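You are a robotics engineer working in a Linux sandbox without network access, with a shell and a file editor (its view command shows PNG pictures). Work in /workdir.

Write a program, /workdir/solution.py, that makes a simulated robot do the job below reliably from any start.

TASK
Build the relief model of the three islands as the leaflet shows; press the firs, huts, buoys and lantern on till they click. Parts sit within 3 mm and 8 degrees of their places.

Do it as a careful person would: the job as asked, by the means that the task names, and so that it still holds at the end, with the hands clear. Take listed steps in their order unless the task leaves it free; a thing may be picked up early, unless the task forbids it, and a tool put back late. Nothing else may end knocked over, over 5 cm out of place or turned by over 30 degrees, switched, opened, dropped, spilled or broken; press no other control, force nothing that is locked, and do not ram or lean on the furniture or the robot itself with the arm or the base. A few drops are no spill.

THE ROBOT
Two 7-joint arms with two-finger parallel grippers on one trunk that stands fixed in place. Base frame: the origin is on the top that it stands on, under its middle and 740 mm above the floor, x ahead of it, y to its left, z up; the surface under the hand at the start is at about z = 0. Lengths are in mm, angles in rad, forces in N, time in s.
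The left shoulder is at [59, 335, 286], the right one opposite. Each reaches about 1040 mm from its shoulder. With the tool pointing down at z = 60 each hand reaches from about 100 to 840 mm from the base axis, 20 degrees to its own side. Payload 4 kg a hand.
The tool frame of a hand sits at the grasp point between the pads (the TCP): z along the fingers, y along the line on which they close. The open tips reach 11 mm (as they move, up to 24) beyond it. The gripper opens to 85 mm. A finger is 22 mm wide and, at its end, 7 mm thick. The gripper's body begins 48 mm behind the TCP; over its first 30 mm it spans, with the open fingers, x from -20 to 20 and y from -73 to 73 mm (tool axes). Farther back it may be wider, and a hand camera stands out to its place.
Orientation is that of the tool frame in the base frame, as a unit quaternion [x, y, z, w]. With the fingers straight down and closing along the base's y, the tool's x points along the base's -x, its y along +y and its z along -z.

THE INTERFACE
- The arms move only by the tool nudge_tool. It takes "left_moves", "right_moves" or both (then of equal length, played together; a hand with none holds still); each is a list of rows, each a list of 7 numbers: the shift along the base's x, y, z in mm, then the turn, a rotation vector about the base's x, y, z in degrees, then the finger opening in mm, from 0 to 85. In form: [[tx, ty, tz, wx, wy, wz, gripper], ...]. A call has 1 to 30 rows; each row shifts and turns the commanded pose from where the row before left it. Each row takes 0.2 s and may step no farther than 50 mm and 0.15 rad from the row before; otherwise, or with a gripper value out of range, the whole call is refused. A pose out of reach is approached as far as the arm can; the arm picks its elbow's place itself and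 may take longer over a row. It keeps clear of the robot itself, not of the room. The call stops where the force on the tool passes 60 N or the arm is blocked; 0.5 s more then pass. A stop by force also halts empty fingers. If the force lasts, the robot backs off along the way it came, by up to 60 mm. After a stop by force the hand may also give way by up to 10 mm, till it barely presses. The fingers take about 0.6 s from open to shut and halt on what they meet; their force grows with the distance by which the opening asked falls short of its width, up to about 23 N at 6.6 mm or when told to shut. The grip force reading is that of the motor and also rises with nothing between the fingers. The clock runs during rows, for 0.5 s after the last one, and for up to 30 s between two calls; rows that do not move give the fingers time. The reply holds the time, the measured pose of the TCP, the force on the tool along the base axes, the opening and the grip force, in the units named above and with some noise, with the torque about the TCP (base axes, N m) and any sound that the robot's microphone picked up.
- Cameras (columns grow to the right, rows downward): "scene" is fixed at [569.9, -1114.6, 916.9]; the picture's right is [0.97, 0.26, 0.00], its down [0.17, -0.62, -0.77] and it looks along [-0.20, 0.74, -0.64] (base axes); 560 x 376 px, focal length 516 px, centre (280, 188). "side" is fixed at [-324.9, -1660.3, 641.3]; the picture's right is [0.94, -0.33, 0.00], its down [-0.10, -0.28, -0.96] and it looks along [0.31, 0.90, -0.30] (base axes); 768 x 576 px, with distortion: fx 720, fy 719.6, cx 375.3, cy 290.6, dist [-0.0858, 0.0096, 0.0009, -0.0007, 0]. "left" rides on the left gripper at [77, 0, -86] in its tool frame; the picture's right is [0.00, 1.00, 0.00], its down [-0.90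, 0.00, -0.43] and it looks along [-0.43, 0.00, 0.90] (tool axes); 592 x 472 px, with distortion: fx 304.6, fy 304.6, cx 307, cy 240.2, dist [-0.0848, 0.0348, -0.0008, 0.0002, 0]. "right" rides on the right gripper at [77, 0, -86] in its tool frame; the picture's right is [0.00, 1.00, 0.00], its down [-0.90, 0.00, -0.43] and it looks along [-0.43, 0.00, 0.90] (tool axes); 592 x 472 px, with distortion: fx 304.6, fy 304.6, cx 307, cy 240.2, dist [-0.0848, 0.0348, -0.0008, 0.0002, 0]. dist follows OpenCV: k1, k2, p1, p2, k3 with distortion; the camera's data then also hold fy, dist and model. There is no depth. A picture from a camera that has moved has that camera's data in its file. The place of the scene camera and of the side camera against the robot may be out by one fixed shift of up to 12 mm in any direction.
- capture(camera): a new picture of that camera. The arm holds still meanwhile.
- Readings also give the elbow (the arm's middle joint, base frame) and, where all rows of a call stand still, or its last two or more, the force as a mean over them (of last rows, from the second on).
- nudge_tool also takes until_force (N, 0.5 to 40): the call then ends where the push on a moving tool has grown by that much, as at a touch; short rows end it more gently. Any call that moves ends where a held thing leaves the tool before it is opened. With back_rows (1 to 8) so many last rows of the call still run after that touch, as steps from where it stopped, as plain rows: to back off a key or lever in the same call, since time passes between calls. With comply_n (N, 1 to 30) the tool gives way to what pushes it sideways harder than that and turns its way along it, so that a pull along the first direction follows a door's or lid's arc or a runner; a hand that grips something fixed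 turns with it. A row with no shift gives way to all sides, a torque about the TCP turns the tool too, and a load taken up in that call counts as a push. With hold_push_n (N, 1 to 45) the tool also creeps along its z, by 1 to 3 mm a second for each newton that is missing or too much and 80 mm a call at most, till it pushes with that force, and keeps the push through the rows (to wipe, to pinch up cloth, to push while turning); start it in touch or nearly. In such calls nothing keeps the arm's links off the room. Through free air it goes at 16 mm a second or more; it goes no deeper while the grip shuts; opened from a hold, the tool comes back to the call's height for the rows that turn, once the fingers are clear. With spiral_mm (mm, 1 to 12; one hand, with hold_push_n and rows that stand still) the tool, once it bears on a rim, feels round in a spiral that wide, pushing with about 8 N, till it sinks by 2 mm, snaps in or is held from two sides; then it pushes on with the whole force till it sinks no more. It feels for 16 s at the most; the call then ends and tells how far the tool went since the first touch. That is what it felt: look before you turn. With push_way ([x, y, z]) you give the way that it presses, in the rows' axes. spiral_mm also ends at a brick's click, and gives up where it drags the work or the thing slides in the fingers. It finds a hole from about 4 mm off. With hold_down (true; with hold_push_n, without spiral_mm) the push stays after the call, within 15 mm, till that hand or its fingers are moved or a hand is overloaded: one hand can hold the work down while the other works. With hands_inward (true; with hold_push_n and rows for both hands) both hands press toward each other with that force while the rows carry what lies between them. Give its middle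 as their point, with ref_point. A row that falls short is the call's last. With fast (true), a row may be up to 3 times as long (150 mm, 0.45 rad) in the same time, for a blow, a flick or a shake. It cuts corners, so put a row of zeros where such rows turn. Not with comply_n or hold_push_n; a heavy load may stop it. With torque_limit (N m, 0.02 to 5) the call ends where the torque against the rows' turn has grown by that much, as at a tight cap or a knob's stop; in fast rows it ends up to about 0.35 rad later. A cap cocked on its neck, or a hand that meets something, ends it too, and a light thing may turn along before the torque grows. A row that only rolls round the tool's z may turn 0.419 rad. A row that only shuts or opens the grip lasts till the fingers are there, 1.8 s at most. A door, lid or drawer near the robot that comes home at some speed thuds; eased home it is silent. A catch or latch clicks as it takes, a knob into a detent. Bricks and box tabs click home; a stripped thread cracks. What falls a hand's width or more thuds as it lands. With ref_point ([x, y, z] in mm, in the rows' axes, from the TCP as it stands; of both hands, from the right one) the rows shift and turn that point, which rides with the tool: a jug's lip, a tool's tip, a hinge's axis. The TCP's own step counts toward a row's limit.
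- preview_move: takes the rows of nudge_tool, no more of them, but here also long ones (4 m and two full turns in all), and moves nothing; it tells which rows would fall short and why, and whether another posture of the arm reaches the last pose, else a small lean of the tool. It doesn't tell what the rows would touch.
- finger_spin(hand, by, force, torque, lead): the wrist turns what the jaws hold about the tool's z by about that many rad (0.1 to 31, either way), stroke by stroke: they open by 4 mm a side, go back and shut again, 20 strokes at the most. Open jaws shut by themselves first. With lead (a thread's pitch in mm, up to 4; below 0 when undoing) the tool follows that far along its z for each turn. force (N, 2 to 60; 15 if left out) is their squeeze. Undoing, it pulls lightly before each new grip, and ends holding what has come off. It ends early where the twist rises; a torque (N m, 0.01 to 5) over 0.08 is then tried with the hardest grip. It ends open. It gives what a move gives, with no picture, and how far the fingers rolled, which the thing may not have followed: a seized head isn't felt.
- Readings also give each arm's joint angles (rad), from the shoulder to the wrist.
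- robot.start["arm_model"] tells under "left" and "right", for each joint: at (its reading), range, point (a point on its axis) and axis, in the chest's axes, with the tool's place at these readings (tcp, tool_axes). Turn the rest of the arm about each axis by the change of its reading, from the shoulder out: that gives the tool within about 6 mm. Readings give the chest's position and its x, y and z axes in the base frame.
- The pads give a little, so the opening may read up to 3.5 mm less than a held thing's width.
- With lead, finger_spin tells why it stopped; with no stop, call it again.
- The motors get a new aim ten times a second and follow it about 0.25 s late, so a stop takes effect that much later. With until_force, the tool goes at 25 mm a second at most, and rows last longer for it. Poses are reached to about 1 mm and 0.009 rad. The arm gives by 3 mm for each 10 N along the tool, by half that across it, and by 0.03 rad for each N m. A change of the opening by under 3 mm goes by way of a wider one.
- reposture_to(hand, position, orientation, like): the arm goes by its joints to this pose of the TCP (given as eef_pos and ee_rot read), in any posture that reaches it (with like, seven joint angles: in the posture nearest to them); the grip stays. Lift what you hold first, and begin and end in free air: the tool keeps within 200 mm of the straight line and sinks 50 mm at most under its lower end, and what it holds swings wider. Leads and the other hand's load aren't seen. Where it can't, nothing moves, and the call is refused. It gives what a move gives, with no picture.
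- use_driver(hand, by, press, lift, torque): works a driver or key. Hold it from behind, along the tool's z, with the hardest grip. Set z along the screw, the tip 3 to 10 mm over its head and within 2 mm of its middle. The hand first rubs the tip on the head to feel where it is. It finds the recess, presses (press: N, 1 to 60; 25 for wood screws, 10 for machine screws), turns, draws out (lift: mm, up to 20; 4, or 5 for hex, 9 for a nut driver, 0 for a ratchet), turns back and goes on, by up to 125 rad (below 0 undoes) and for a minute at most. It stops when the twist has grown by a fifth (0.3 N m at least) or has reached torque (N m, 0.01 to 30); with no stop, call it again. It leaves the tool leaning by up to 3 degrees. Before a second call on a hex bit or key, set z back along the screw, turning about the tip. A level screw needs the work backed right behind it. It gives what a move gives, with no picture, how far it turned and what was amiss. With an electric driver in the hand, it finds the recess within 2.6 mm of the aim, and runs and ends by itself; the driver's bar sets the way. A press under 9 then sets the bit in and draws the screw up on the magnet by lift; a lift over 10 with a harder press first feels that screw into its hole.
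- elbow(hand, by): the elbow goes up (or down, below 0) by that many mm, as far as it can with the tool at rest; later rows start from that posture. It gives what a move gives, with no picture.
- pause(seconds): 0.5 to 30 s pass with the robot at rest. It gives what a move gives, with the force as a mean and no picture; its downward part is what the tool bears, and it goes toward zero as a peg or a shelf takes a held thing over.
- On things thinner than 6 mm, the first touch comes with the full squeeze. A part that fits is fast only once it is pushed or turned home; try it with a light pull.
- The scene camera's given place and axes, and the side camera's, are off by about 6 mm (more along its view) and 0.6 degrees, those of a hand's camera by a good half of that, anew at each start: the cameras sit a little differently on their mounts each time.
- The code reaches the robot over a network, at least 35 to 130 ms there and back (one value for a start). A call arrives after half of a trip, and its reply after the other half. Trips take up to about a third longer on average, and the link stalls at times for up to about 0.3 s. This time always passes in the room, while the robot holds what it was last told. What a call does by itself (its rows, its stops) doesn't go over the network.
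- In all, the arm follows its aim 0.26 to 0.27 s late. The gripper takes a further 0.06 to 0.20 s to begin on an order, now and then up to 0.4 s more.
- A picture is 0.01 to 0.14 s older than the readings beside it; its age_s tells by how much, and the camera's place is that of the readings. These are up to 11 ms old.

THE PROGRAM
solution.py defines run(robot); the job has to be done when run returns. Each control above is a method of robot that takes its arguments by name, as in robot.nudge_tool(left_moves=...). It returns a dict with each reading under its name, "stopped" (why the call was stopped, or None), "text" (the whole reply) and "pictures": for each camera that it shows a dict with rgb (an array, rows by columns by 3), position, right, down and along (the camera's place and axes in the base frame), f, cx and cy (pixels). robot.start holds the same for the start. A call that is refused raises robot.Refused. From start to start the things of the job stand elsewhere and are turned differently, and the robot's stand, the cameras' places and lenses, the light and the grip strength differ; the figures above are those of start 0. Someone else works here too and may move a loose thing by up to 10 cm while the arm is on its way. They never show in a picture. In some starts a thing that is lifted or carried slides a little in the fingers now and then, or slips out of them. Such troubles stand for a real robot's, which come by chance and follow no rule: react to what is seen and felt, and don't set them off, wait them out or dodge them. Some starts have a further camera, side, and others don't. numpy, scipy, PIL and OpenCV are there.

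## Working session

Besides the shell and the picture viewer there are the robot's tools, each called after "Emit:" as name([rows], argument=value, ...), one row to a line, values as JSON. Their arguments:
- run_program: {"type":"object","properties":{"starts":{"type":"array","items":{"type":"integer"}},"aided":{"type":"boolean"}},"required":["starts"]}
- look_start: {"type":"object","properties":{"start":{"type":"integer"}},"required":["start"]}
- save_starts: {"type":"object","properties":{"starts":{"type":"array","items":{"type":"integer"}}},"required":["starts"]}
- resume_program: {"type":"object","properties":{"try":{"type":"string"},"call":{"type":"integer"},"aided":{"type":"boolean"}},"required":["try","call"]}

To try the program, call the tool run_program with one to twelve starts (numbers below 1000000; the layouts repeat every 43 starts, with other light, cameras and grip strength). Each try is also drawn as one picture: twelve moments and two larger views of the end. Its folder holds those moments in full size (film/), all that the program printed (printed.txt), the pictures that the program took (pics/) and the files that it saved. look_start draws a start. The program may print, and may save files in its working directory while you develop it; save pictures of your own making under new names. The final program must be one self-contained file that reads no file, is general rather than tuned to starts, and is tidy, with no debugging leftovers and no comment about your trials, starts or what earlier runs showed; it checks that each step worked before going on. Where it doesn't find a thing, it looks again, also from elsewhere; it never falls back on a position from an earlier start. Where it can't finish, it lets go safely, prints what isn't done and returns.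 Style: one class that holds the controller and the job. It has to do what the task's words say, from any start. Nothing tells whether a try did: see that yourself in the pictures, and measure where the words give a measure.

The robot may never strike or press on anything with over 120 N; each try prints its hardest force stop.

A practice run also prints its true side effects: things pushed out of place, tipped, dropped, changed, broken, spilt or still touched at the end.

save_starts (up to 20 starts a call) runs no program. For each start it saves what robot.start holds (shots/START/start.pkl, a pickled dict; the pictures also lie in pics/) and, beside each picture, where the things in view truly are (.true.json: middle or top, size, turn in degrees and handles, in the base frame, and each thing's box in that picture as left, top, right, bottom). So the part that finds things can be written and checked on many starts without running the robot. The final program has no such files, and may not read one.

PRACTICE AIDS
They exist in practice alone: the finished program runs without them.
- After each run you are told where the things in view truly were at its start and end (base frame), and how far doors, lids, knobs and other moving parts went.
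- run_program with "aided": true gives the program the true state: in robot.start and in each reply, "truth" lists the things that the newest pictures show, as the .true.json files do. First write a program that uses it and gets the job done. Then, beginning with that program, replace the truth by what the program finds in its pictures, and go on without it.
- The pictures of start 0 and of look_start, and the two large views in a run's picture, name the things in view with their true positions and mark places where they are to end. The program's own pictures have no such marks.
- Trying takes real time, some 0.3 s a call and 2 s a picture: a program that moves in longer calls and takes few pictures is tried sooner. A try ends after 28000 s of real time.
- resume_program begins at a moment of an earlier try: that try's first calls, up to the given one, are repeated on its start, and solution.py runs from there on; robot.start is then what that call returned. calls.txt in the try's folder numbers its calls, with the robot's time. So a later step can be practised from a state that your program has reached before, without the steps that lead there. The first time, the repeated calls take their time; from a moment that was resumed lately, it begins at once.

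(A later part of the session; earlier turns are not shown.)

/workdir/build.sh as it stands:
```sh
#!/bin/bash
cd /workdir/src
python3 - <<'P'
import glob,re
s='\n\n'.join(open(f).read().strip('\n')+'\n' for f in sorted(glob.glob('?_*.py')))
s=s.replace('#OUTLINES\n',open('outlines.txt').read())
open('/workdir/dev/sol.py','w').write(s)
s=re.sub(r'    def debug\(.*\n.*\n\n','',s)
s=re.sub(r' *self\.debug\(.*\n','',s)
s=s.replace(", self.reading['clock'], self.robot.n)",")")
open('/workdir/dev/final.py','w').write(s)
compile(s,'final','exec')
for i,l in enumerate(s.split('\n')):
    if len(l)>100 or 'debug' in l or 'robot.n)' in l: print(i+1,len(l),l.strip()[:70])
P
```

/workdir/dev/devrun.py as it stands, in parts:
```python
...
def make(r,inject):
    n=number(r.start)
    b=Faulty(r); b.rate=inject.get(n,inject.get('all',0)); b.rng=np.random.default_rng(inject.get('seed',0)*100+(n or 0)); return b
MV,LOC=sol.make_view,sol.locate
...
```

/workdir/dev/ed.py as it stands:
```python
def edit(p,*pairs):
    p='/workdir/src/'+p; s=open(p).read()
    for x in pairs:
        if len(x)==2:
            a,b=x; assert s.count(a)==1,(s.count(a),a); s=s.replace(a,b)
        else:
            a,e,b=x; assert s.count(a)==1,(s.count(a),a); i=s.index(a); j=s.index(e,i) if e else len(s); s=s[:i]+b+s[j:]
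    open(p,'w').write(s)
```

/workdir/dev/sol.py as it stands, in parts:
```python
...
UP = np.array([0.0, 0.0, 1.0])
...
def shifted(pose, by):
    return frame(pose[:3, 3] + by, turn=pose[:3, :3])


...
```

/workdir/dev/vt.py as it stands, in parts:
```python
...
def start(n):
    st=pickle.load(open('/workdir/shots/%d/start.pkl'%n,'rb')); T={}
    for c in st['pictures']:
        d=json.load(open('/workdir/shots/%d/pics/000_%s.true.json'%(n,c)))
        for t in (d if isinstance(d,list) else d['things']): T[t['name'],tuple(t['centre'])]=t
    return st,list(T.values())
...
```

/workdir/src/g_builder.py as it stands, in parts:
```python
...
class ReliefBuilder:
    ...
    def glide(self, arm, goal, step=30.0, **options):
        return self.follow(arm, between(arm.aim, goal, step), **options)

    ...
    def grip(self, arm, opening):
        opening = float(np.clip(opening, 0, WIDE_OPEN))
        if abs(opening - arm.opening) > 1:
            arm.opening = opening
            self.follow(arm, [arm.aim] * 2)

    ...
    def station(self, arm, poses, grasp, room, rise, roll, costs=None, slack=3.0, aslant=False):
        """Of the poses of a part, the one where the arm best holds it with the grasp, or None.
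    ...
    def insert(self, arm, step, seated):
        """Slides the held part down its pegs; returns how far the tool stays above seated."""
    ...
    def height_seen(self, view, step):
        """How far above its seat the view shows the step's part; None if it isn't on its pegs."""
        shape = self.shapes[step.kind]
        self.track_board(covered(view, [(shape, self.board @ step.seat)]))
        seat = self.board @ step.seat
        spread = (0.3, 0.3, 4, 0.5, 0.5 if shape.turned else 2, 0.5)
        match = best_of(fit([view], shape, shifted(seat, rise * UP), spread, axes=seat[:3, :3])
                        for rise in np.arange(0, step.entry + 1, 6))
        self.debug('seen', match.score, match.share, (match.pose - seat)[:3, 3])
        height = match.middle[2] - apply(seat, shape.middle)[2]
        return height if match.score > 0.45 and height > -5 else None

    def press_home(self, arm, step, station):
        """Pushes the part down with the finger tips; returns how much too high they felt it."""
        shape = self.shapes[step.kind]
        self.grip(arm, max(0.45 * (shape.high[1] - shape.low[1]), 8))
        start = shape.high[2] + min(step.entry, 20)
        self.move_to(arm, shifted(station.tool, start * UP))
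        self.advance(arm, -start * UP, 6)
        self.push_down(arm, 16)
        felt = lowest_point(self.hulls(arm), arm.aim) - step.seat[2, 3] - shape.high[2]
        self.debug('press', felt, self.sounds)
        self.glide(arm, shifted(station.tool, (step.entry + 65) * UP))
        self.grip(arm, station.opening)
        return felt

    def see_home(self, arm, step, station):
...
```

View /workdir/view/a.png

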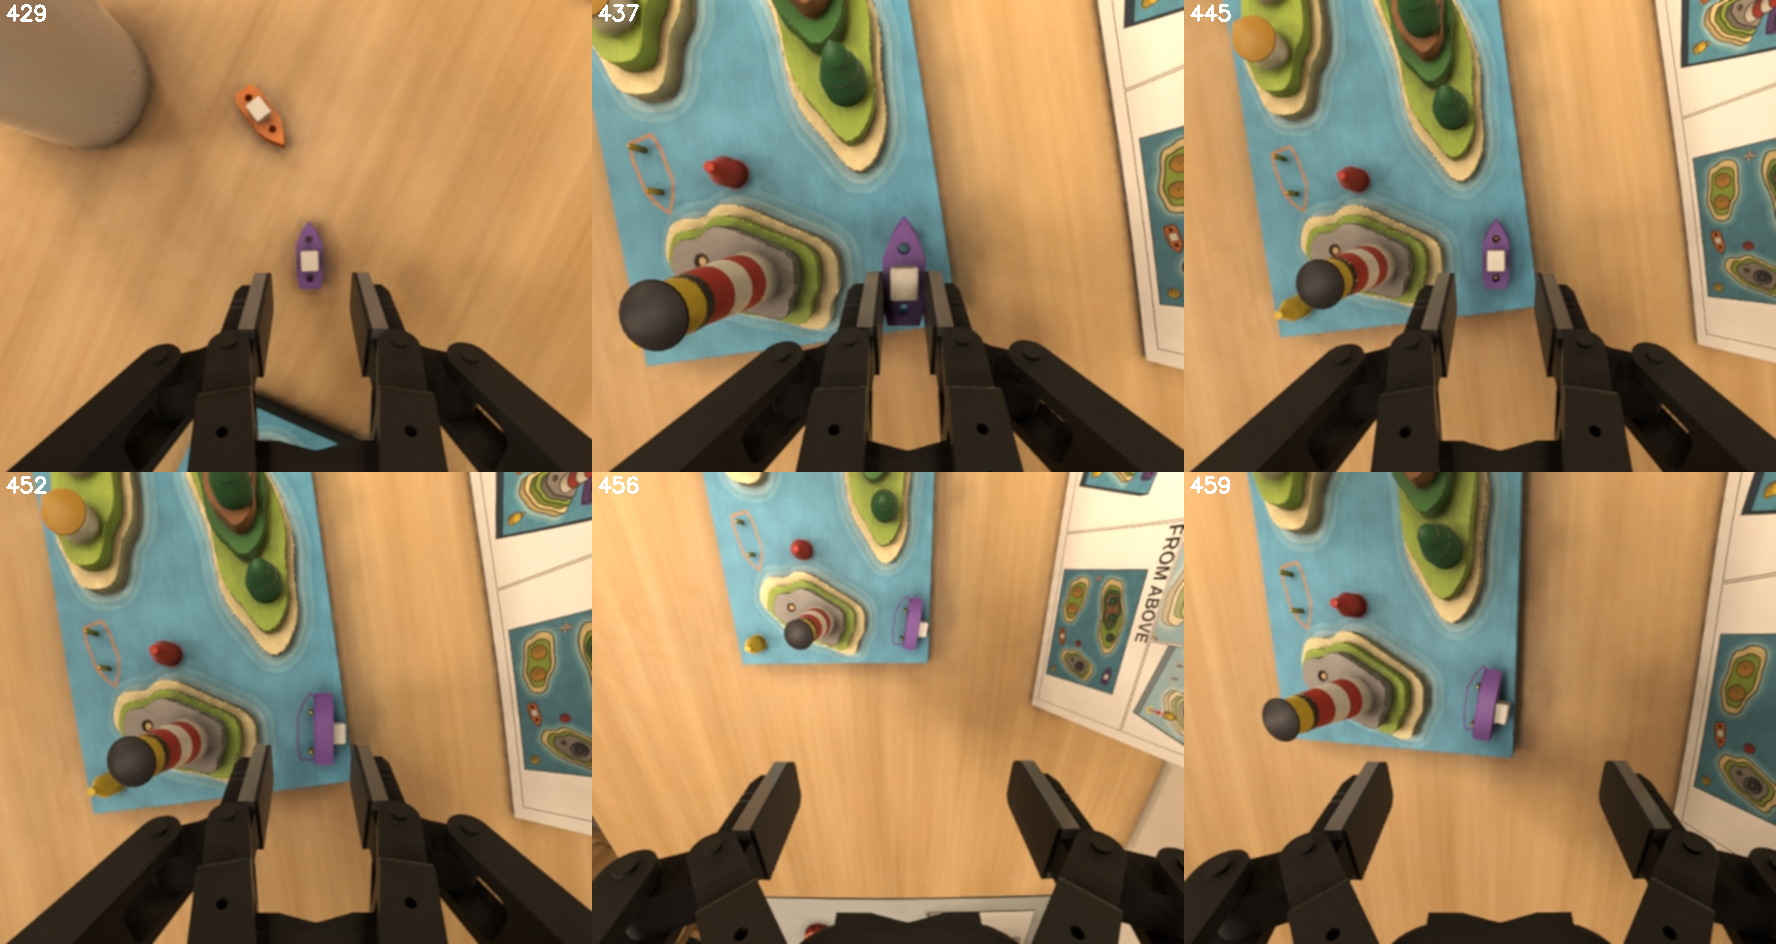

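```bash
cd /workdir/dev; python3 - <<'P'
from ed import edit
edit('g_builder.py',
("""        self.grip(arm, max(0.45 * (shape.high[1] - shape.low[1]), 8))
""","""        straddle = max(0.45 * (shape.high[1] - shape.low[1]), 8)
        self.grip(arm, 1.5 if 'boat' in step.kind else straddle)
"""),
("""        self.glide(arm, shifted(station.tool, (step.entry + 65) * UP))
        self.grip(arm, station.opening)
        return felt
""","""        self.glide(arm, shifted(arm.aim, 3 * UP))
        self.grip(arm, station.opening)
        self.glide(arm, shifted(station.tool, (step.entry + 65) * UP))
        return felt
"""))
P
cd ..; ./build.sh; cd dev; for f in ../runs/02[0-3]_*/trace.txt; do awk -v f=$f '/STEP/{s=$2" "$3} /seen/{l=$0} /    press/{print substr(f,9,12),s,l,$0}' $f; done; python3 - <<'P'
import glob,re,collections,numpy as np
st=collections.defaultdict(list)
for f in glob.glob('/workdir/runs/02[0-3]_*/trace.txt'):
    for l in open(f):
        m=re.match(r'\s+STEP (.*?) [\d.]+ \d+',l)
        if m: k=m[1]
        m=re.match(r'\s+seen (\S+) \S+ \[(.*)\]',l)
        if m: st[k].append((float(m[1]),float(m[2].split()[2])))
for k,v in st.items():
    v=np.array(v); print(k,len(v),np.percentile(v[:,0],[0,5,50]).round(2),np.percentile(v[:,1],[0,5,50,95,100]).round(1))
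P
```

```text
020_start19/ long meadow     seen 0.84 1.00 [0.6 0.1 3.8]     press -0.64 
020_start20/ tower 562.30     seen 0.79 1.00 [ 0.3 -0.2  3.1]     press -2.68 
020_start24/ long forest     seen 0.71 1.00 [ 0.2 -0.7  3.5]     press -0.79 
020_start37/ orange boat     seen 0.89 1.00 [ 0.  -0.4  3.8]     press -1.16 
021_start59/ fir 582.10     seen 0.93 1.00 [-0.  -0.2  1.5]     press -14.38 heard: snap
022_start36/ yellow buoy     seen 0.86 1.00 [-0.3  0.1  0.9]     press -11.37 heard: snap
022_start53/ orange boat     seen 0.87 1.00 [-0.7  0.4  3.2]     press -5.27 
long sand 37 [0.81 0.84 0.92] [-1.9 -1.8 -1.2 -0.8 -0.5]
oval sand 37 [0.84 0.85 0.9 ] [-2.  -1.9 -1.3 -0.9 -0.9]
round sand 37 [0.52 0.63 0.85] [-1.7 -1.5 -0.9 -0.4  0.2]
long meadow 37 [0.76 0.77 0.8 ] [-0.1  0.1  0.7  3.3  3.8]
oval meadow 36 [0.74 0.79 0.84] [-0.8 -0.7 -0.2  1.6  2. ]
round meadow 35 [0.65 0.69 0.76] [-1.4 -1.   0.   1.8  2.3]
round rock 35 [0.55 0.6  0.76] [-4.  -3.8 -2.1 -0.3  0.2]
long forest 36 [0.59 0.63 0.72] [-1.7 -1.3  0.4  2.6  3.5]
long hilltop 35 [0.66 0.67 0.7 ] [-2.4 -2.1 -1.3  0.2  0.4]
tower 36 [0.71 0.75 0.82] [-0.8 -0.8  0.1  1.4  3.1]
lantern 34 [0.82 0.84 0.89] [0.3 0.4 0.9 1.7 2.2]
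fir 105 [0.79 0.83 0.91] [-0.5 -0.1  0.5  1.3  1.6]
hut 70 [0.75 0.77 0.85] [0.1 0.3 0.9 1.4 1.8]
yellow buoy 37 [0.81 0.85 0.89] [-0.2 -0.1  0.8  1.3  2.7]
red buoy 37 [0.56 0.68 0.82] [-0.7 -0.2  0.4  0.9  1.8]
purple boat 37 [0.66 0.71 0.81] [-0.7 -0.5  0.   1.5  2. ]
orange boat 39 [0.77 0.78 0.84] [-0.5 -0.3  0.2  3.2  3.8]
```

```bash
cd /workdir/dev; python3 - <<'P'
from ed import edit
edit('g_builder.py',("height > -5 else None","height > -7 else None"))
s=open('devrun.py').read()
s=s.replace("*100+(n or 0))","*100+int(abs(sum(r.start['left_eef_pos']))*10))")
open('devrun.py','w').write(s)
P
cd ..; ./build.sh; cat > dev/wrap.sh <<'E'
cat > /workdir/solution.py <<X
import sys; sys.path.insert(0,'/workdir/dev'); import sol,devrun
def run(robot): devrun.run(robot,$1)
X
E
bash dev/wrap.sh "inject={'all':.15,'seed':7}"; cat solution.py; df -h /workdir | tail -1
```

```text
import sys; sys.path.insert(0,'/workdir/dev'); import sol,devrun
def run(robot): devrun.run(robot,inject={'all':.15,'seed':7})
/dev/vda        252G  4.8G   77G   6% /
```

Emit:
run_program(starts=[200,201,202,203,204,205,206,207,208,209,210,1009])

```text
start 200: the program ran to its end; ended at 1155 s after 508 calls; force stops 0; side effects: none; picture: runs/026_start200/film.png
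truly, at the start (base frame, mm): blue sea board middle [282.0, 30.0, 52.0], turned -90.0 degrees; long sand layer middle [190.0, -233.0, 6.0], turned -94.0 degrees; long meadow layer middle [429.0, 26.0, 6.0], turned -90.0 degrees; long forest layer middle [136.0, 22.0, 6.0], turned -105.0 degrees; long hilltop layer middle [209.0, 361.0, 6.0], turned 112.0 degrees; round sand layer middle [34.0, 144.0, 6.0], turned 52.0 degrees; round meadow layer middle [267.0, -225.0, 6.0], turned -91.0 degrees; round rock layer middle [357.0, -161.0, 6.0], turned 82.0 degrees; oval sand layer middle [370.0, 244.0, 6.0], turned -91.0 degrees; oval meadow layer middle [435.0, -169.0, 6.0], turned 72.0 degrees; lighthouse tower middle [302.0, -308.0, 22.0], turned -136.0 degrees; orange model boat middle [407.0, 400.0, 10.0], turned 63.0 degrees; purple model boat middle [197.0, 281.0, 10.0], turned 24.0 degrees; model fir middle [414.0, -347.0, 19.0], turned 79.0 degrees; model fir middle [116.0, 517.0, 19.0], turned -91.0 degrees; model fir middle [358.0, -298.0, 19.0], turned 149.0 degrees
truly, at the end (base frame, mm): blue sea board middle [281.0, 30.0, 52.0], turned -90.0 degrees; long sand layer middle [328.0, 68.0, 24.0], turned -80.0 degrees; long meadow layer middle [328.0, 67.0, 35.0], turned -80.0 degrees; long forest layer middle [325.0, 85.0, 46.0], turned -80.0 degrees; long hilltop layer middle [325.0, 85.0, 57.0], turned -80.0 degrees; round sand layer middle [268.0, -58.0, 24.0], turned -28.0 degrees; round meadow layer middle [269.0, -58.0, 35.0], turned -27.0 degrees; round rock layer middle [270.0, -59.0, 46.0], turned -28.0 degrees; oval sand layer middle [230.0, 98.0, 24.0], turned -98.0 degrees; oval meadow layer middle [231.0, 98.0, 35.0], turned -98.0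 degrees; lighthouse tower middle [278.0, -63.0, 73.0], turned 23.0 degrees; orange model boat middle [215.0, 1.0, 28.0], turned -78.0 degrees; purple model boat middle [351.0, -67.0, 28.0], turned 82.0 degrees; model fir middle [328.0, 67.0, 82.0], turned 177.0 degrees; model fir middle [322.0, 103.0, 82.0], turned 86.0 degrees; model fir middle [336.0, 22.0, 59.0], turned -149.0 degrees
3 setbacks; The model is built. real 904 cpu 81

start 201: the program ran to its end; ended at 1642 s after 681 calls; force stops 0; side effects: none; picture: runs/026_start201/film.png
truly, at the start (base frame, mm): blue sea board middle [315.0, -11.0, 52.0], turned -89.0 degrees; long sand layer middle [525.0, -366.0, 6.0], turned 57.0 degrees; long meadow layer middle [455.0, -24.0, 6.0], turned -90.0 degrees; long forest layer middle [143.0, 101.0, 6.0], turned 167.0 degrees; long hilltop layer middle [295.0, 280.0, 6.0], turned 47.0 degrees; round sand layer middle [179.0, 239.0, 6.0], turned -129.0 degrees; round meadow layer middle [378.0, -341.0, 6.0], turned 98.0 degrees; round rock layer middle [123.0, -60.0, 6.0], turned -34.0 degrees; oval sand layer middle [472.0, 139.0, 6.0], turned -103.0 degrees; oval meadow layer middle [392.0, -219.0, 6.0], turned -125.0 degrees; lighthouse tower middle [277.0, -393.0, 22.0], turned -150.0 degrees; orange model boat middle [302.0, 182.0, 10.0], turned 127.0 degrees; purple model boat middle [489.0, 419.0, 10.0], turned -79.0 degrees; model fir middle [280.0, -185.0, 19.0], turned 52.0 degrees; model fir middle [390.0, 211.0, 19.0], turned -38.0 degrees; model fir middle [142.0, -124.0, 19.0], turned -112.0 degrees
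truly, at the end (base frame, mm): blue sea board middle [310.0, -8.0, 52.0], turned -88.0 degrees; long sand layer middle [356.0, 31.0, 24.0], turned -78.0 degrees; long meadow layer middle [356.0, 30.0, 35.0], turned -78.0 degrees; long forest layer middle [352.0, 48.0, 46.0], turned -78.0 degrees; long hilltop layer middle [352.0, 48.0, 57.0], turned -78.0 degrees; round sand layer middle [302.0, -96.0, 24.0], turned -26.0 degrees; round meadow layer middle [303.0, -97.0, 35.0], turned -25.0 degrees; round rock layer middle [304.0, -98.0, 46.0], turned -25.0 degrees; oval sand layer middle [258.0, 57.0, 24.0], turned -96.0 degrees; oval meadow layer middle [258.0, 57.0, 35.0], turned -96.0 degrees; lighthouse tower middle [312.0, -101.0, 73.0], turned 6.0 degrees; orange model boat middle [246.0, -40.0, 28.0], turned -75.0 degrees; purple model boat middle [385.0, -103.0, 28.0], turned 84.0 degrees; model fir middle [366.0, -14.0, 59.0], turned -162.0 degrees; model fir middle [356.0, 30.0, 82.0], turned 56.0 degrees; model fir middle [348.0, 66.0, 82.0], turned -99.0 degrees
9 setbacks; The model is built. real 1239 cpu 153

start 202: the program ran to its end; ended at 1321 s after 569 calls; force stops 0; side effects: none; picture: runs/026_start202/film.png
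truly, at the start (base frame, mm): blue sea board middle [325.0, -311.0, 52.0], turned -90.0 degrees; long sand layer middle [96.0, -512.0, 6.0], turned 56.0 degrees; long meadow layer middle [469.0, -369.0, 6.0], turned -92.0 degrees; long forest layer middle [179.0, -106.0, 6.0], turned 110.0 degrees; long hilltop layer middle [388.0, -26.0, 6.0], turned 142.0 degrees; round sand layer middle [291.0, -101.0, 6.0], turned -83.0 degrees; round meadow layer middle [248.0, -796.0, 6.0], turned 131.0 degrees; round rock layer middle [420.0, -557.0, 6.0], turned 60.0 degrees; oval sand layer middle [482.0, -178.0, 6.0], turned -92.0 degrees; oval meadow layer middle [511.0, -633.0, 6.0], turned -91.0 degrees; lighthouse tower middle [240.0, -604.0, 22.0], turned -15.0 degrees; orange model boat middle [112.0, 4.0, 10.0], turned 157.0 degrees; purple model boat middle [544.0, -25.0, 10.0], turned -36.0 degrees; model fir middle [155.0, -374.0, 19.0], turned 127.0 degrees; model fir middle [467.0, -83.0, 19.0], turned -160.0 degrees; model fir middle [291.0, -523.0, 19.0], turned -155.0 degrees
truly, at the end (base frame, mm): blue sea board middle [325.0, -311.0, 52.0], turned -90.0 degrees; long sand layer middle [372.0, -273.0, 24.0], turned -80.0 degrees; long meadow layer middle [372.0, -274.0, 35.0], turned -80.0 degrees; long forest layer middle [369.0, -257.0, 46.0], turned -80.0 degrees; long hilltop layer middle [369.0, -256.0, 57.0], turned -80.0 degrees; round sand layer middle [313.0, -399.0, 24.0], turned -28.0 degrees; round meadow layer middle [314.0, -399.0, 35.0], turned -28.0 degrees; round rock layer middle [315.0, -400.0, 46.0], turned -28.0 degrees; oval sand layer middle [275.0, -243.0, 24.0], turned -97.0 degrees; oval meadow layer middle [275.0,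 -244.0, 35.0], turned -98.0 degrees; lighthouse tower middle [323.0, -404.0, 73.0], turned 71.0 degrees; orange model boat middle [260.0, -340.0, 28.0], turned -78.0 degrees; purple model boat middle [395.0, -409.0, 28.0], turned 82.0 degrees; model fir middle [372.0, -274.0, 82.0], turned 66.0 degrees; model fir middle [366.0, -239.0, 82.0], turned 139.0 degrees; model fir middle [380.0, -319.0, 59.0], turned -93.0 degrees
7 setbacks; The model is built. real 953 cpu 81

start 203: the program ran to its end; ended at 1515 s after 646 calls; force stops 0; side effects: none; picture: runs/026_start203/film.png
truly, at the start (base frame, mm): blue sea board middle [269.0, -52.0, 52.0], turned 3.0 degrees; long sand layer middle [234.0, -321.0, 6.0], turned -176.0 degrees; long meadow layer middle [499.0, -31.0, 6.0], turned -91.0 degrees; long forest layer middle [140.0, 137.0, 6.0], turned -24.0 degrees; long hilltop layer middle [242.0, 248.0, 6.0], turned -27.0 degrees; round sand layer middle [289.0, 353.0, 6.0], turned -169.0 degrees; round meadow layer middle [573.0, -315.0, 6.0], turned -80.0 degrees; round rock layer middle [402.0, -477.0, 6.0], turned -128.0 degrees; oval sand layer middle [472.0, 152.0, 6.0], turned -71.0 degrees; oval meadow layer middle [490.0, -187.0, 6.0], turned -73.0 degrees; lighthouse tower middle [371.0, -211.0, 22.0], turned 153.0 degrees; orange model boat middle [323.0, 255.0, 10.0], turned 73.0 degrees; purple model boat middle [52.0, 110.0, 10.0], turned -107.0 degrees; model fir middle [186.0, -187.0, 19.0], turned 21.0 degrees; model fir middle [229.0, 88.0, 19.0], turned -35.0 degrees; model fir middle [444.0, -283.0, 19.0], turned 57.0 degrees
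truly, at the end (base frame, mm): blue sea board middle [269.0, -50.0, 52.0], turned 3.0 degrees; long sand layer middle [229.0, -5.0, 24.0], turned 13.0 degrees; long meadow layer middle [230.0, -5.0, 35.0], turned 12.0 degrees; long forest layer middle [213.0, -8.0, 46.0], turned 12.0 degrees; long hilltop layer middle [212.0, -8.0, 57.0], turned 13.0 degrees; round sand layer middle [357.0, -58.0, 24.0], turned 64.0 degrees; round meadow layer middle [358.0, -57.0, 35.0], turned 65.0 degrees; round rock layer middle [358.0, -57.0, 46.0], turned 65.0 degrees; oval sand layer middle [204.0, -103.0, 24.0], turned -6.0 degrees; oval meadow layer middle [204.0, -103.0, 35.0], turned -6.0 degrees; lighthouse tower middle [362.0, -48.0, 73.0], turned 162.0 degrees; orange model boat middle [301.0, -114.0, 28.0], turned 15.0 degrees; purple model boat middle [364.0, 24.0, 28.0], turned 174.0 degrees; model fir middle [230.0, -5.0, 82.0], turned -26.0 degrees; model fir middle [275.0, 5.0, 59.0], turned -13.0 degrees; model fir middle [195.0, -12.0, 82.0], turned 154.0 degrees
8 setbacks; The model is built. real 1118 cpu 143

start 204: the program ran to its end; ended at 1159 s after 509 calls; force stops 0; side effects: none; picture: runs/026_start204/film.png
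truly, at the start (base frame, mm): blue sea board middle [332.0, -120.0, 52.0], turned -90.0 degrees; long sand layer middle [227.0, -380.0, 6.0], turned -85.0 degrees; long meadow layer middle [477.0, -126.0, 6.0], turned -90.0 degrees; long forest layer middle [379.0, 127.0, 6.0], turned 90.0 degrees; long hilltop layer middle [140.0, -51.0, 6.0], turned 29.0 degrees; round sand layer middle [483.0, 233.0, 6.0], turned 92.0 degrees; round meadow layer middle [339.0, -325.0, 6.0], turned -99.0 degrees; round rock layer middle [453.0, -492.0, 6.0], turned -116.0 degrees; oval sand layer middle [492.0, 63.0, 6.0], turned -97.0 degrees; oval meadow layer middle [464.0, -289.0, 6.0], turned -88.0 degrees; lighthouse tower middle [438.0, -394.0, 22.0], turned 122.0 degrees; orange model boat middle [241.0, 162.0, 10.0], turned 59.0 degrees; purple model boat middle [333.0, 285.0, 10.0], turned -146.0 degrees; model fir middle [91.0, -208.0, 19.0], turned -56.0 degrees; model fir middle [89.0, 125.0, 19.0], turned -50.0 degrees; model fir middle [344.0, -429.0, 19.0], turned 18.0 degrees
truly, at the end (base frame, mm): blue sea board middle [283.0, -112.0, 52.0], turned -88.0 degrees; long sand layer middle [329.0, -72.0, 24.0], turned -78.0 degrees; long meadow layer middle [329.0, -73.0, 35.0], turned -78.0 degrees; long forest layer middle [326.0, -56.0, 46.0], turned -78.0 degrees; long hilltop layer middle [325.0, -56.0, 57.0], turned -77.0 degrees; round sand layer middle [275.0, -201.0, 24.0], turned -26.0 degrees; round meadow layer middle [276.0, -201.0, 35.0], turned -25.0 degrees; round rock layer middle [277.0, -201.0, 46.0], turned -25.0 degrees; oval sand layer middle [231.0, -46.0, 24.0], turned -95.0 degrees; oval meadow layer middle [231.0, -47.0, 35.0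], turned -95.0 degrees; lighthouse tower middle [285.0, -205.0, 73.0], turned -122.0 degrees; orange model boat middle [219.0, -144.0, 28.0], turned -76.0 degrees; purple model boat middle [358.0, -207.0, 28.0], turned 85.0 degrees; model fir middle [339.0, -118.0, 59.0], turned -29.0 degrees; model fir middle [321.0, -38.0, 82.0], turned 34.0 degrees; model fir middle [329.0, -73.0, 82.0], turned 136.0 degrees
3 setbacks; The model is built. real 897 cpu 107

start 205: the program ran to its end; ended at 1192 s after 520 calls; force stops 0; side effects: none; picture: runs/026_start205/film.png
truly, at the start (base frame, mm): blue sea board middle [334.0, 85.0, 52.0], turned -90.0 degrees; long sand layer middle [260.0, -310.0, 6.0], turned 175.0 degrees; long meadow layer middle [484.0, 84.0, 6.0], turned -86.0 degrees; long forest layer middle [468.0, 368.0, 6.0], turned -176.0 degrees; long hilltop layer middle [492.0, 465.0, 6.0], turned -173.0 degrees; round sand layer middle [209.0, 359.0, 6.0], turned 78.0 degrees; round meadow layer middle [331.0, -206.0, 6.0], turned -56.0 degrees; round rock layer middle [140.0, -185.0, 6.0], turned 161.0 degrees; oval sand layer middle [484.0, 240.0, 6.0], turned -91.0 degrees; oval meadow layer middle [470.0, -69.0, 6.0], turned -100.0 degrees; lighthouse tower middle [302.0, -102.0, 22.0], turned -71.0 degrees; orange model boat middle [365.0, 388.0, 10.0], turned -4.0 degrees; purple model boat middle [353.0, 447.0, 10.0], turned 138.0 degrees; model fir middle [82.0, 14.0, 19.0], turned 149.0 degrees; model fir middle [140.0, 244.0, 19.0], turned 159.0 degrees; model fir middle [449.0, -170.0, 19.0], turned 167.0 degrees
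truly, at the end (base frame, mm): blue sea board middle [334.0, 85.0, 52.0], turned -90.0 degrees; long sand layer middle [381.0, 123.0, 24.0], turned -80.0 degrees; long meadow layer middle [381.0, 122.0, 35.0], turned -81.0 degrees; long forest layer middle [378.0, 139.0, 46.0], turned -80.0 degrees; long hilltop layer middle [378.0, 140.0, 57.0], turned -80.0 degrees; round sand layer middle [322.0, -3.0, 24.0], turned -28.0 degrees; round meadow layer middle [322.0, -3.0, 35.0], turned -28.0 degrees; round rock layer middle [323.0, -4.0, 46.0], turned -28.0 degrees; oval sand layer middle [284.0, 153.0, 24.0], turned -98.0 degrees; oval meadow layer middle [284.0, 152.0, 35.0], turned -99.0 degrees; lighthouse tower middle [331.0, -8.0, 73.0], turned -21.0 degrees; orange model boat middle [268.0, 56.0, 28.0], turned -79.0 degrees; purple model boat middle [404.0, -13.0, 28.0], turned 82.0 degrees; model fir middle [375.0, 157.0, 82.0], turned 58.0 degrees; model fir middle [381.0, 122.0, 82.0], turned 103.0 degrees; model fir middle [389.0, 77.0, 59.0], turned -133.0 degrees
5 setbacks; The model is built. real 902 cpu 105

start 206: the program ran to its end; ended at 1675 s after 732 calls; force stops 0; side effects: none; picture: runs/026_start206/film.png
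truly, at the start (base frame, mm): blue sea board middle [332.0, -420.0, 52.0], turned -90.0 degrees; long sand layer middle [118.0, -548.0, 6.0], turned 49.0 degrees; long meadow layer middle [489.0, -421.0, 6.0], turned -93.0 degrees; long forest layer middle [423.0, -188.0, 6.0], turned -88.0 degrees; long hilltop layer middle [529.0, -94.0, 6.0], turned -21.0 degrees; round sand layer middle [222.0, -117.0, 6.0], turned 32.0 degrees; round meadow layer middle [149.0, -837.0, 6.0], turned 27.0 degrees; round rock layer middle [302.0, -771.0, 6.0], turned 174.0 degrees; oval sand layer middle [501.0, -235.0, 6.0], turned -91.0 degrees; oval meadow layer middle [476.0, -650.0, 6.0], turned -109.0 degrees; lighthouse tower middle [271.0, -830.0, 22.0], turned -34.0 degrees; orange model boat middle [297.0, -35.0, 10.0], turned -9.0 degrees; purple model boat middle [140.0, -293.0, 10.0], turned 103.0 degrees; model fir middle [483.0, -740.0, 19.0], turned -137.0 degrees; model fir middle [129.0, -387.0, 19.0], turned -149.0 degrees; model fir middle [491.0, -803.0, 19.0], turned -169.0 degrees
truly, at the end (base frame, mm): blue sea board middle [332.0, -420.0, 52.0], turned -90.0 degrees; long sand layer middle [379.0, -382.0, 24.0], turned -80.0 degrees; long meadow layer middle [380.0, -383.0, 35.0], turned -79.0 degrees; long forest layer middle [377.0, -367.0, 46.0], turned -80.0 degrees; long hilltop layer middle [377.0, -365.0, 57.0], turned -80.0 degrees; round sand layer middle [320.0, -509.0, 24.0], turned -28.0 degrees; round meadow layer middle [321.0, -509.0, 35.0], turned -28.0 degrees; round rock layer middle [322.0, -509.0, 46.0], turned -28.0 degrees; oval sand layer middle [283.0, -352.0, 24.0], turned -98.0 degrees; oval meadow layer middle [283.0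, -353.0, 35.0], turned -99.0 degrees; lighthouse tower middle [330.0, -513.0, 73.0], turned 171.0 degrees; orange model boat middle [267.0, -449.0, 28.0], turned -78.0 degrees; purple model boat middle [402.0, -518.0, 28.0], turned 82.0 degrees; model fir middle [380.0, -383.0, 82.0], turned 108.0 degrees; model fir middle [388.0, -429.0, 59.0], turned 2.0 degrees; model fir middle [373.0, -348.0, 82.0], turned 106.0 degrees
7 setbacks; The model is built. real 1166 cpu 134

start 207: the program ran to its end; ended at 1284 s after 592 calls; force stops 0; side effects: none; picture: runs/026_start207/film.png
truly, at the start (base frame, mm): blue sea board middle [337.0, 70.0, 52.0], turned -89.0 degrees; long sand layer middle [240.0, -176.0, 6.0], turned -90.0 degrees; long meadow layer middle [479.0, 90.0, 6.0], turned -91.0 degrees; long forest layer middle [440.0, 409.0, 6.0], turned -7.0 degrees; long hilltop layer middle [265.0, 356.0, 6.0], turned 11.0 degrees; round sand layer middle [126.0, 179.0, 6.0], turned -159.0 degrees; round meadow layer middle [412.0, -211.0, 6.0], turned 92.0 degrees; round rock layer middle [158.0, -48.0, 6.0], turned 164.0 degrees; oval sand layer middle [487.0, 246.0, 6.0], turned -84.0 degrees; oval meadow layer middle [515.0, -76.0, 6.0], turned -89.0 degrees; lighthouse tower middle [132.0, -139.0, 22.0], turned -72.0 degrees; orange model boat middle [309.0, 467.0, 10.0], turned -68.0 degrees; purple model boat middle [416.0, 292.0, 10.0], turned 3.0 degrees; model fir middle [116.0, 84.0, 19.0], turned -11.0 degrees; model fir middle [463.0, 462.0, 19.0], turned 179.0 degrees; model fir middle [343.0, -210.0, 19.0], turned -51.0 degrees
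truly, at the end (base frame, mm): blue sea board middle [335.0, 69.0, 52.0], turned -89.0 degrees; long sand layer middle [381.0, 108.0, 24.0], turned -79.0 degrees; long meadow layer middle [381.0, 107.0, 35.0], turned -78.0 degrees; long forest layer middle [378.0, 124.0, 46.0], turned -79.0 degrees; long hilltop layer middle [378.0, 125.0, 57.0], turned -79.0 degrees; round sand layer middle [325.0, -19.0, 24.0], turned -26.0 degrees; round meadow layer middle [326.0, -20.0, 35.0], turned -26.0 degrees; round rock layer middle [327.0, -20.0, 46.0], turned -26.0 degrees; oval sand layer middle [284.0, 135.0, 24.0], turned -97.0 degrees; oval meadow layer middle [284.0, 135.0, 35.0], turned -97.0 degrees; lighthouse tower middle [335.0, -24.0, 73.0], turned -108.0 degrees; orange model boat middle [270.0, 38.0, 28.0], turned -77.0 degrees; purple model boat middle [408.0, -27.0, 28.0], turned 83.0 degrees; model fir middle [381.0, 107.0, 82.0], turned -147.0 degrees; model fir middle [374.0, 142.0, 82.0], turned 104.0 degrees; model fir middle [390.0, 62.0, 59.0], turned 153.0 degrees
6 setbacks; The model is built. real 1102 cpu 185

start 208: the program ran to its end; ended at 1505 s after 647 calls; force stops 0; side effects: none; picture: runs/026_start208/film.png
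truly, at the start (base frame, mm): blue sea board middle [323.0, -119.0, 52.0], turned -90.0 degrees; long sand layer middle [259.0, -365.0, 6.0], turned -98.0 degrees; long meadow layer middle [469.0, -114.0, 6.0], turned -87.0 degrees; long forest layer middle [373.0, 89.0, 6.0], turned 102.0 degrees; long hilltop layer middle [483.0, 164.0, 6.0], turned -165.0 degrees; round sand layer middle [162.0, -64.0, 6.0], turned -95.0 degrees; round meadow layer middle [345.0, -378.0, 6.0], turned 90.0 degrees; round rock layer middle [457.0, -434.0, 6.0], turned -157.0 degrees; oval sand layer middle [462.0, 42.0, 6.0], turned -89.0 degrees; oval meadow layer middle [507.0, -262.0, 6.0], turned -93.0 degrees; lighthouse tower middle [464.0, -498.0, 22.0], turned -22.0 degrees; orange model boat middle [134.0, 71.0, 10.0], turned -138.0 degrees; purple model boat middle [351.0, 301.0, 10.0], turned 12.0 degrees; model fir middle [308.0, -521.0, 19.0], turned -116.0 degrees; model fir middle [310.0, 171.0, 19.0], turned 95.0 degrees; model fir middle [433.0, -348.0, 19.0], turned -128.0 degrees
truly, at the end (base frame, mm): blue sea board middle [324.0, -119.0, 52.0], turned -90.0 degrees; long sand layer middle [371.0, -81.0, 24.0], turned -80.0 degrees; long meadow layer middle [371.0, -82.0, 35.0], turned -80.0 degrees; long forest layer middle [368.0, -65.0, 46.0], turned -81.0 degrees; long hilltop layer middle [368.0, -64.0, 57.0], turned -80.0 degrees; round sand layer middle [311.0, -207.0, 24.0], turned -28.0 degrees; round meadow layer middle [312.0, -207.0, 35.0], turned -28.0 degrees; round rock layer middle [314.0, -208.0, 46.0], turned -28.0 degrees; oval sand layer middle [274.0, -51.0, 24.0], turned -98.0 degrees; oval meadow layer middle [274.0, -52.0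, 35.0], turned -98.0 degrees; lighthouse tower middle [321.0, -212.0, 73.0], turned 41.0 degrees; orange model boat middle [258.0, -148.0, 28.0], turned -78.0 degrees; purple model boat middle [393.0, -217.0, 28.0], turned 82.0 degrees; model fir middle [365.0, -47.0, 82.0], turned 23.0 degrees; model fir middle [371.0, -82.0, 82.0], turned 162.0 degrees; model fir middle [379.0, -127.0, 59.0], turned -51.0 degrees
8 setbacks; The model is built. real 1074 cpu 115

start 209: the program ran to its end; ended at 1324 s after 592 calls; force stops 0; side effects: none; picture: runs/026_start209/film.png
truly, at the start (base frame, mm): blue sea board middle [282.0, -270.0, 52.0], turned -90.0 degrees; long sand layer middle [194.0, -519.0, 6.0], turned -89.0 degrees; long meadow layer middle [434.0, -263.0, 6.0], turned -84.0 degrees; long forest layer middle [181.0, -49.0, 6.0], turned 99.0 degrees; long hilltop layer middle [165.0, 124.0, 6.0], turned -115.0 degrees; round sand layer middle [35.0, -177.0, 6.0], turned -120.0 degrees; round meadow layer middle [447.0, -598.0, 6.0], turned -34.0 degrees; round rock layer middle [-17.0, -432.0, 6.0], turned -155.0 degrees; oval sand layer middle [431.0, -104.0, 6.0], turned -92.0 degrees; oval meadow layer middle [377.0, -474.0, 6.0], turned -80.0 degrees; lighthouse tower middle [257.0, -479.0, 22.0], turned 143.0 degrees; orange model boat middle [254.0, 45.0, 10.0], turned -134.0 degrees; purple model boat middle [353.0, -42.0, 10.0], turned 35.0 degrees; model fir middle [350.0, -619.0, 19.0], turned -123.0 degrees; model fir middle [545.0, -20.0, 19.0], turned 160.0 degrees; model fir middle [76.0, -652.0, 19.0], turned 63.0 degrees
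truly, at the end (base frame, mm): blue sea board middle [282.0, -270.0, 52.0], turned -90.0 degrees; long sand layer middle [329.0, -232.0, 24.0], turned -80.0 degrees; long meadow layer middle [329.0, -233.0, 35.0], turned -80.0 degrees; long forest layer middle [326.0, -216.0, 46.0], turned -80.0 degrees; long hilltop layer middle [326.0, -214.0, 57.0], turned -80.0 degrees; round sand layer middle [271.0, -358.0, 24.0], turned -28.0 degrees; round meadow layer middle [272.0, -358.0, 35.0], turned -28.0 degrees; round rock layer middle [273.0, -359.0, 46.0], turned -28.0 degrees; oval sand layer middle [232.0, -202.0, 24.0], turned -98.0 degrees; oval meadow layer middle [233.0, -203.0, 35.0], turned -98.0 degrees; lighthouse tower middle [280.0, -363.0, 73.0], turned 160.0 degrees; orange model boat middle [217.0, -299.0, 28.0], turned -78.0 degrees; purple model boat middle [353.0, -368.0, 28.0], turned 82.0 degrees; model fir middle [337.0, -278.0, 59.0], turned 97.0 degrees; model fir middle [329.0, -233.0, 82.0], turned 170.0 degrees; model fir middle [323.0, -197.0, 82.0], turned -73.0 degrees
4 setbacks; The model is built. real 1037 cpu 105

start 210: the program ran to its end; ended at 1899 s after 783 calls; force stops 0; side effects: none; picture: runs/026_start210/film.png
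truly, at the start (base frame, mm): blue sea board middle [320.0, -123.0, 52.0], turned -92.0 degrees; long sand layer middle [118.0, -116.0, 6.0], turned 117.0 degrees; long meadow layer middle [468.0, -122.0, 6.0], turned -96.0 degrees; long forest layer middle [559.0, 213.0, 6.0], turned -73.0 degrees; long hilltop layer middle [370.0, 136.0, 6.0], turned -30.0 degrees; round sand layer middle [172.0, 97.0, 6.0], turned 11.0 degrees; round meadow layer middle [219.0, -417.0, 6.0], turned -102.0 degrees; round rock layer middle [411.0, -426.0, 6.0], turned -13.0 degrees; oval sand layer middle [503.0, 33.0, 6.0], turned -90.0 degrees; oval meadow layer middle [489.0, -294.0, 6.0], turned -72.0 degrees; lighthouse tower middle [362.0, -359.0, 22.0], turned -149.0 degrees; orange model boat middle [489.0, 123.0, 10.0], turned -167.0 degrees; purple model boat middle [263.0, 241.0, 10.0], turned 39.0 degrees; model fir middle [366.0, -603.0, 19.0], turned 18.0 degrees; model fir middle [141.0, 27.0, 19.0], turned 63.0 degrees; model fir middle [283.0, -355.0, 19.0], turned -174.0 degrees
truly, at the end (base frame, mm): blue sea board middle [320.0, -123.0, 52.0], turned -91.0 degrees; long sand layer middle [367.0, -87.0, 24.0], turned -81.0 degrees; long meadow layer middle [368.0, -87.0, 35.0], turned -82.0 degrees; long forest layer middle [365.0, -70.0, 46.0], turned -81.0 degrees; long hilltop layer middle [365.0, -70.0, 57.0], turned -82.0 degrees; round sand layer middle [305.0, -210.0, 24.0], turned -30.0 degrees; round meadow layer middle [306.0, -211.0, 35.0], turned -28.0 degrees; round rock layer middle [307.0, -212.0, 46.0], turned -29.0 degrees; oval sand layer middle [271.0, -54.0, 24.0], turned -99.0 degrees; oval meadow layer middle [272.0, -55.0, 35.0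], turned -99.0 degrees; lighthouse tower middle [315.0, -216.0, 73.0], turned -66.0 degrees; orange model boat middle [253.0, -150.0, 28.0], turned -79.0 degrees; purple model boat middle [387.0, -222.0, 28.0], turned 81.0 degrees; model fir middle [362.0, -52.0, 82.0], turned -151.0 degrees; model fir middle [368.0, -87.0, 82.0], turned 58.0 degrees; model fir middle [374.0, -133.0, 59.0], turned -99.0 degrees
14 setbacks; The model is built. real 1414 cpu 210

start 1009: the program ran to its end; ended at 1169 s after 520 calls; force stops 0; side effects: none; picture: runs/026_start1009/film.png
truly, at the start (base frame, mm): blue sea board middle [343.0, -211.0, 52.0], turned -90.0 degrees; long sand layer middle [126.0, -466.0, 6.0], turned 14.0 degrees; long meadow layer middle [189.0, -152.0, 6.0], turned -91.0 degrees; long forest layer middle [308.0, 20.0, 6.0], turned -111.0 degrees; long hilltop layer middle [159.0, 102.0, 6.0], turned -176.0 degrees; round sand layer middle [155.0, 16.0, 6.0], turned -177.0 degrees; round meadow layer middle [415.0, -591.0, 6.0], turned 15.0 degrees; round rock layer middle [271.0, -493.0, 6.0], turned -125.0 degrees; oval sand layer middle [482.0, -59.0, 6.0], turned -91.0 degrees; oval meadow layer middle [485.0, -343.0, 6.0], turned -92.0 degrees; lighthouse tower middle [564.0, -532.0, 22.0], turned -91.0 degrees; orange model boat middle [411.0, 178.0, 10.0], turned -148.0 degrees; purple model boat middle [571.0, 43.0, 10.0], turned -69.0 degrees; model fir middle [203.0, -587.0, 19.0], turned 58.0 degrees; model fir middle [237.0, 89.0, 19.0], turned 176.0 degrees; model fir middle [521.0, -518.0, 19.0], turned 58.0 degrees
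truly, at the end (base frame, mm): blue sea board middle [342.0, -212.0, 52.0], turned -90.0 degrees; long sand layer middle [389.0, -174.0, 24.0], turned -80.0 degrees; long meadow layer middle [389.0, -174.0, 35.0], turned -80.0 degrees; long forest layer middle [386.0, -157.0, 46.0], turned -80.0 degrees; long hilltop layer middle [386.0, -157.0, 57.0], turned -80.0 degrees; round sand layer middle [331.0, -300.0, 24.0], turned -27.0 degrees; round meadow layer middle [332.0, -300.0, 35.0], turned -27.0 degrees; round rock layer middle [332.0, -300.0, 46.0], turned -27.0 degrees; oval sand layer middle [291.0, -144.0, 24.0], turned -98.0 degrees; oval meadow layer middle [292.0, -145.0, 35.0], turned -98.0 degrees; lighthouse tower middle [341.0, -304.0, 73.0], turned -154.0 degrees; orange model boat middle [276.0, -241.0, 28.0], turned -78.0 degrees; purple model boat middle [413.0, -309.0, 28.0], turned 82.0 degrees; model fir middle [383.0, -139.0, 82.0], turned -146.0 degrees; model fir middle [389.0, -174.0, 82.0], turned -130.0 degrees; model fir middle [397.0, -219.0, 59.0], turned 104.0 degrees
3 setbacks; The model is built. real 867 cpu 58
```

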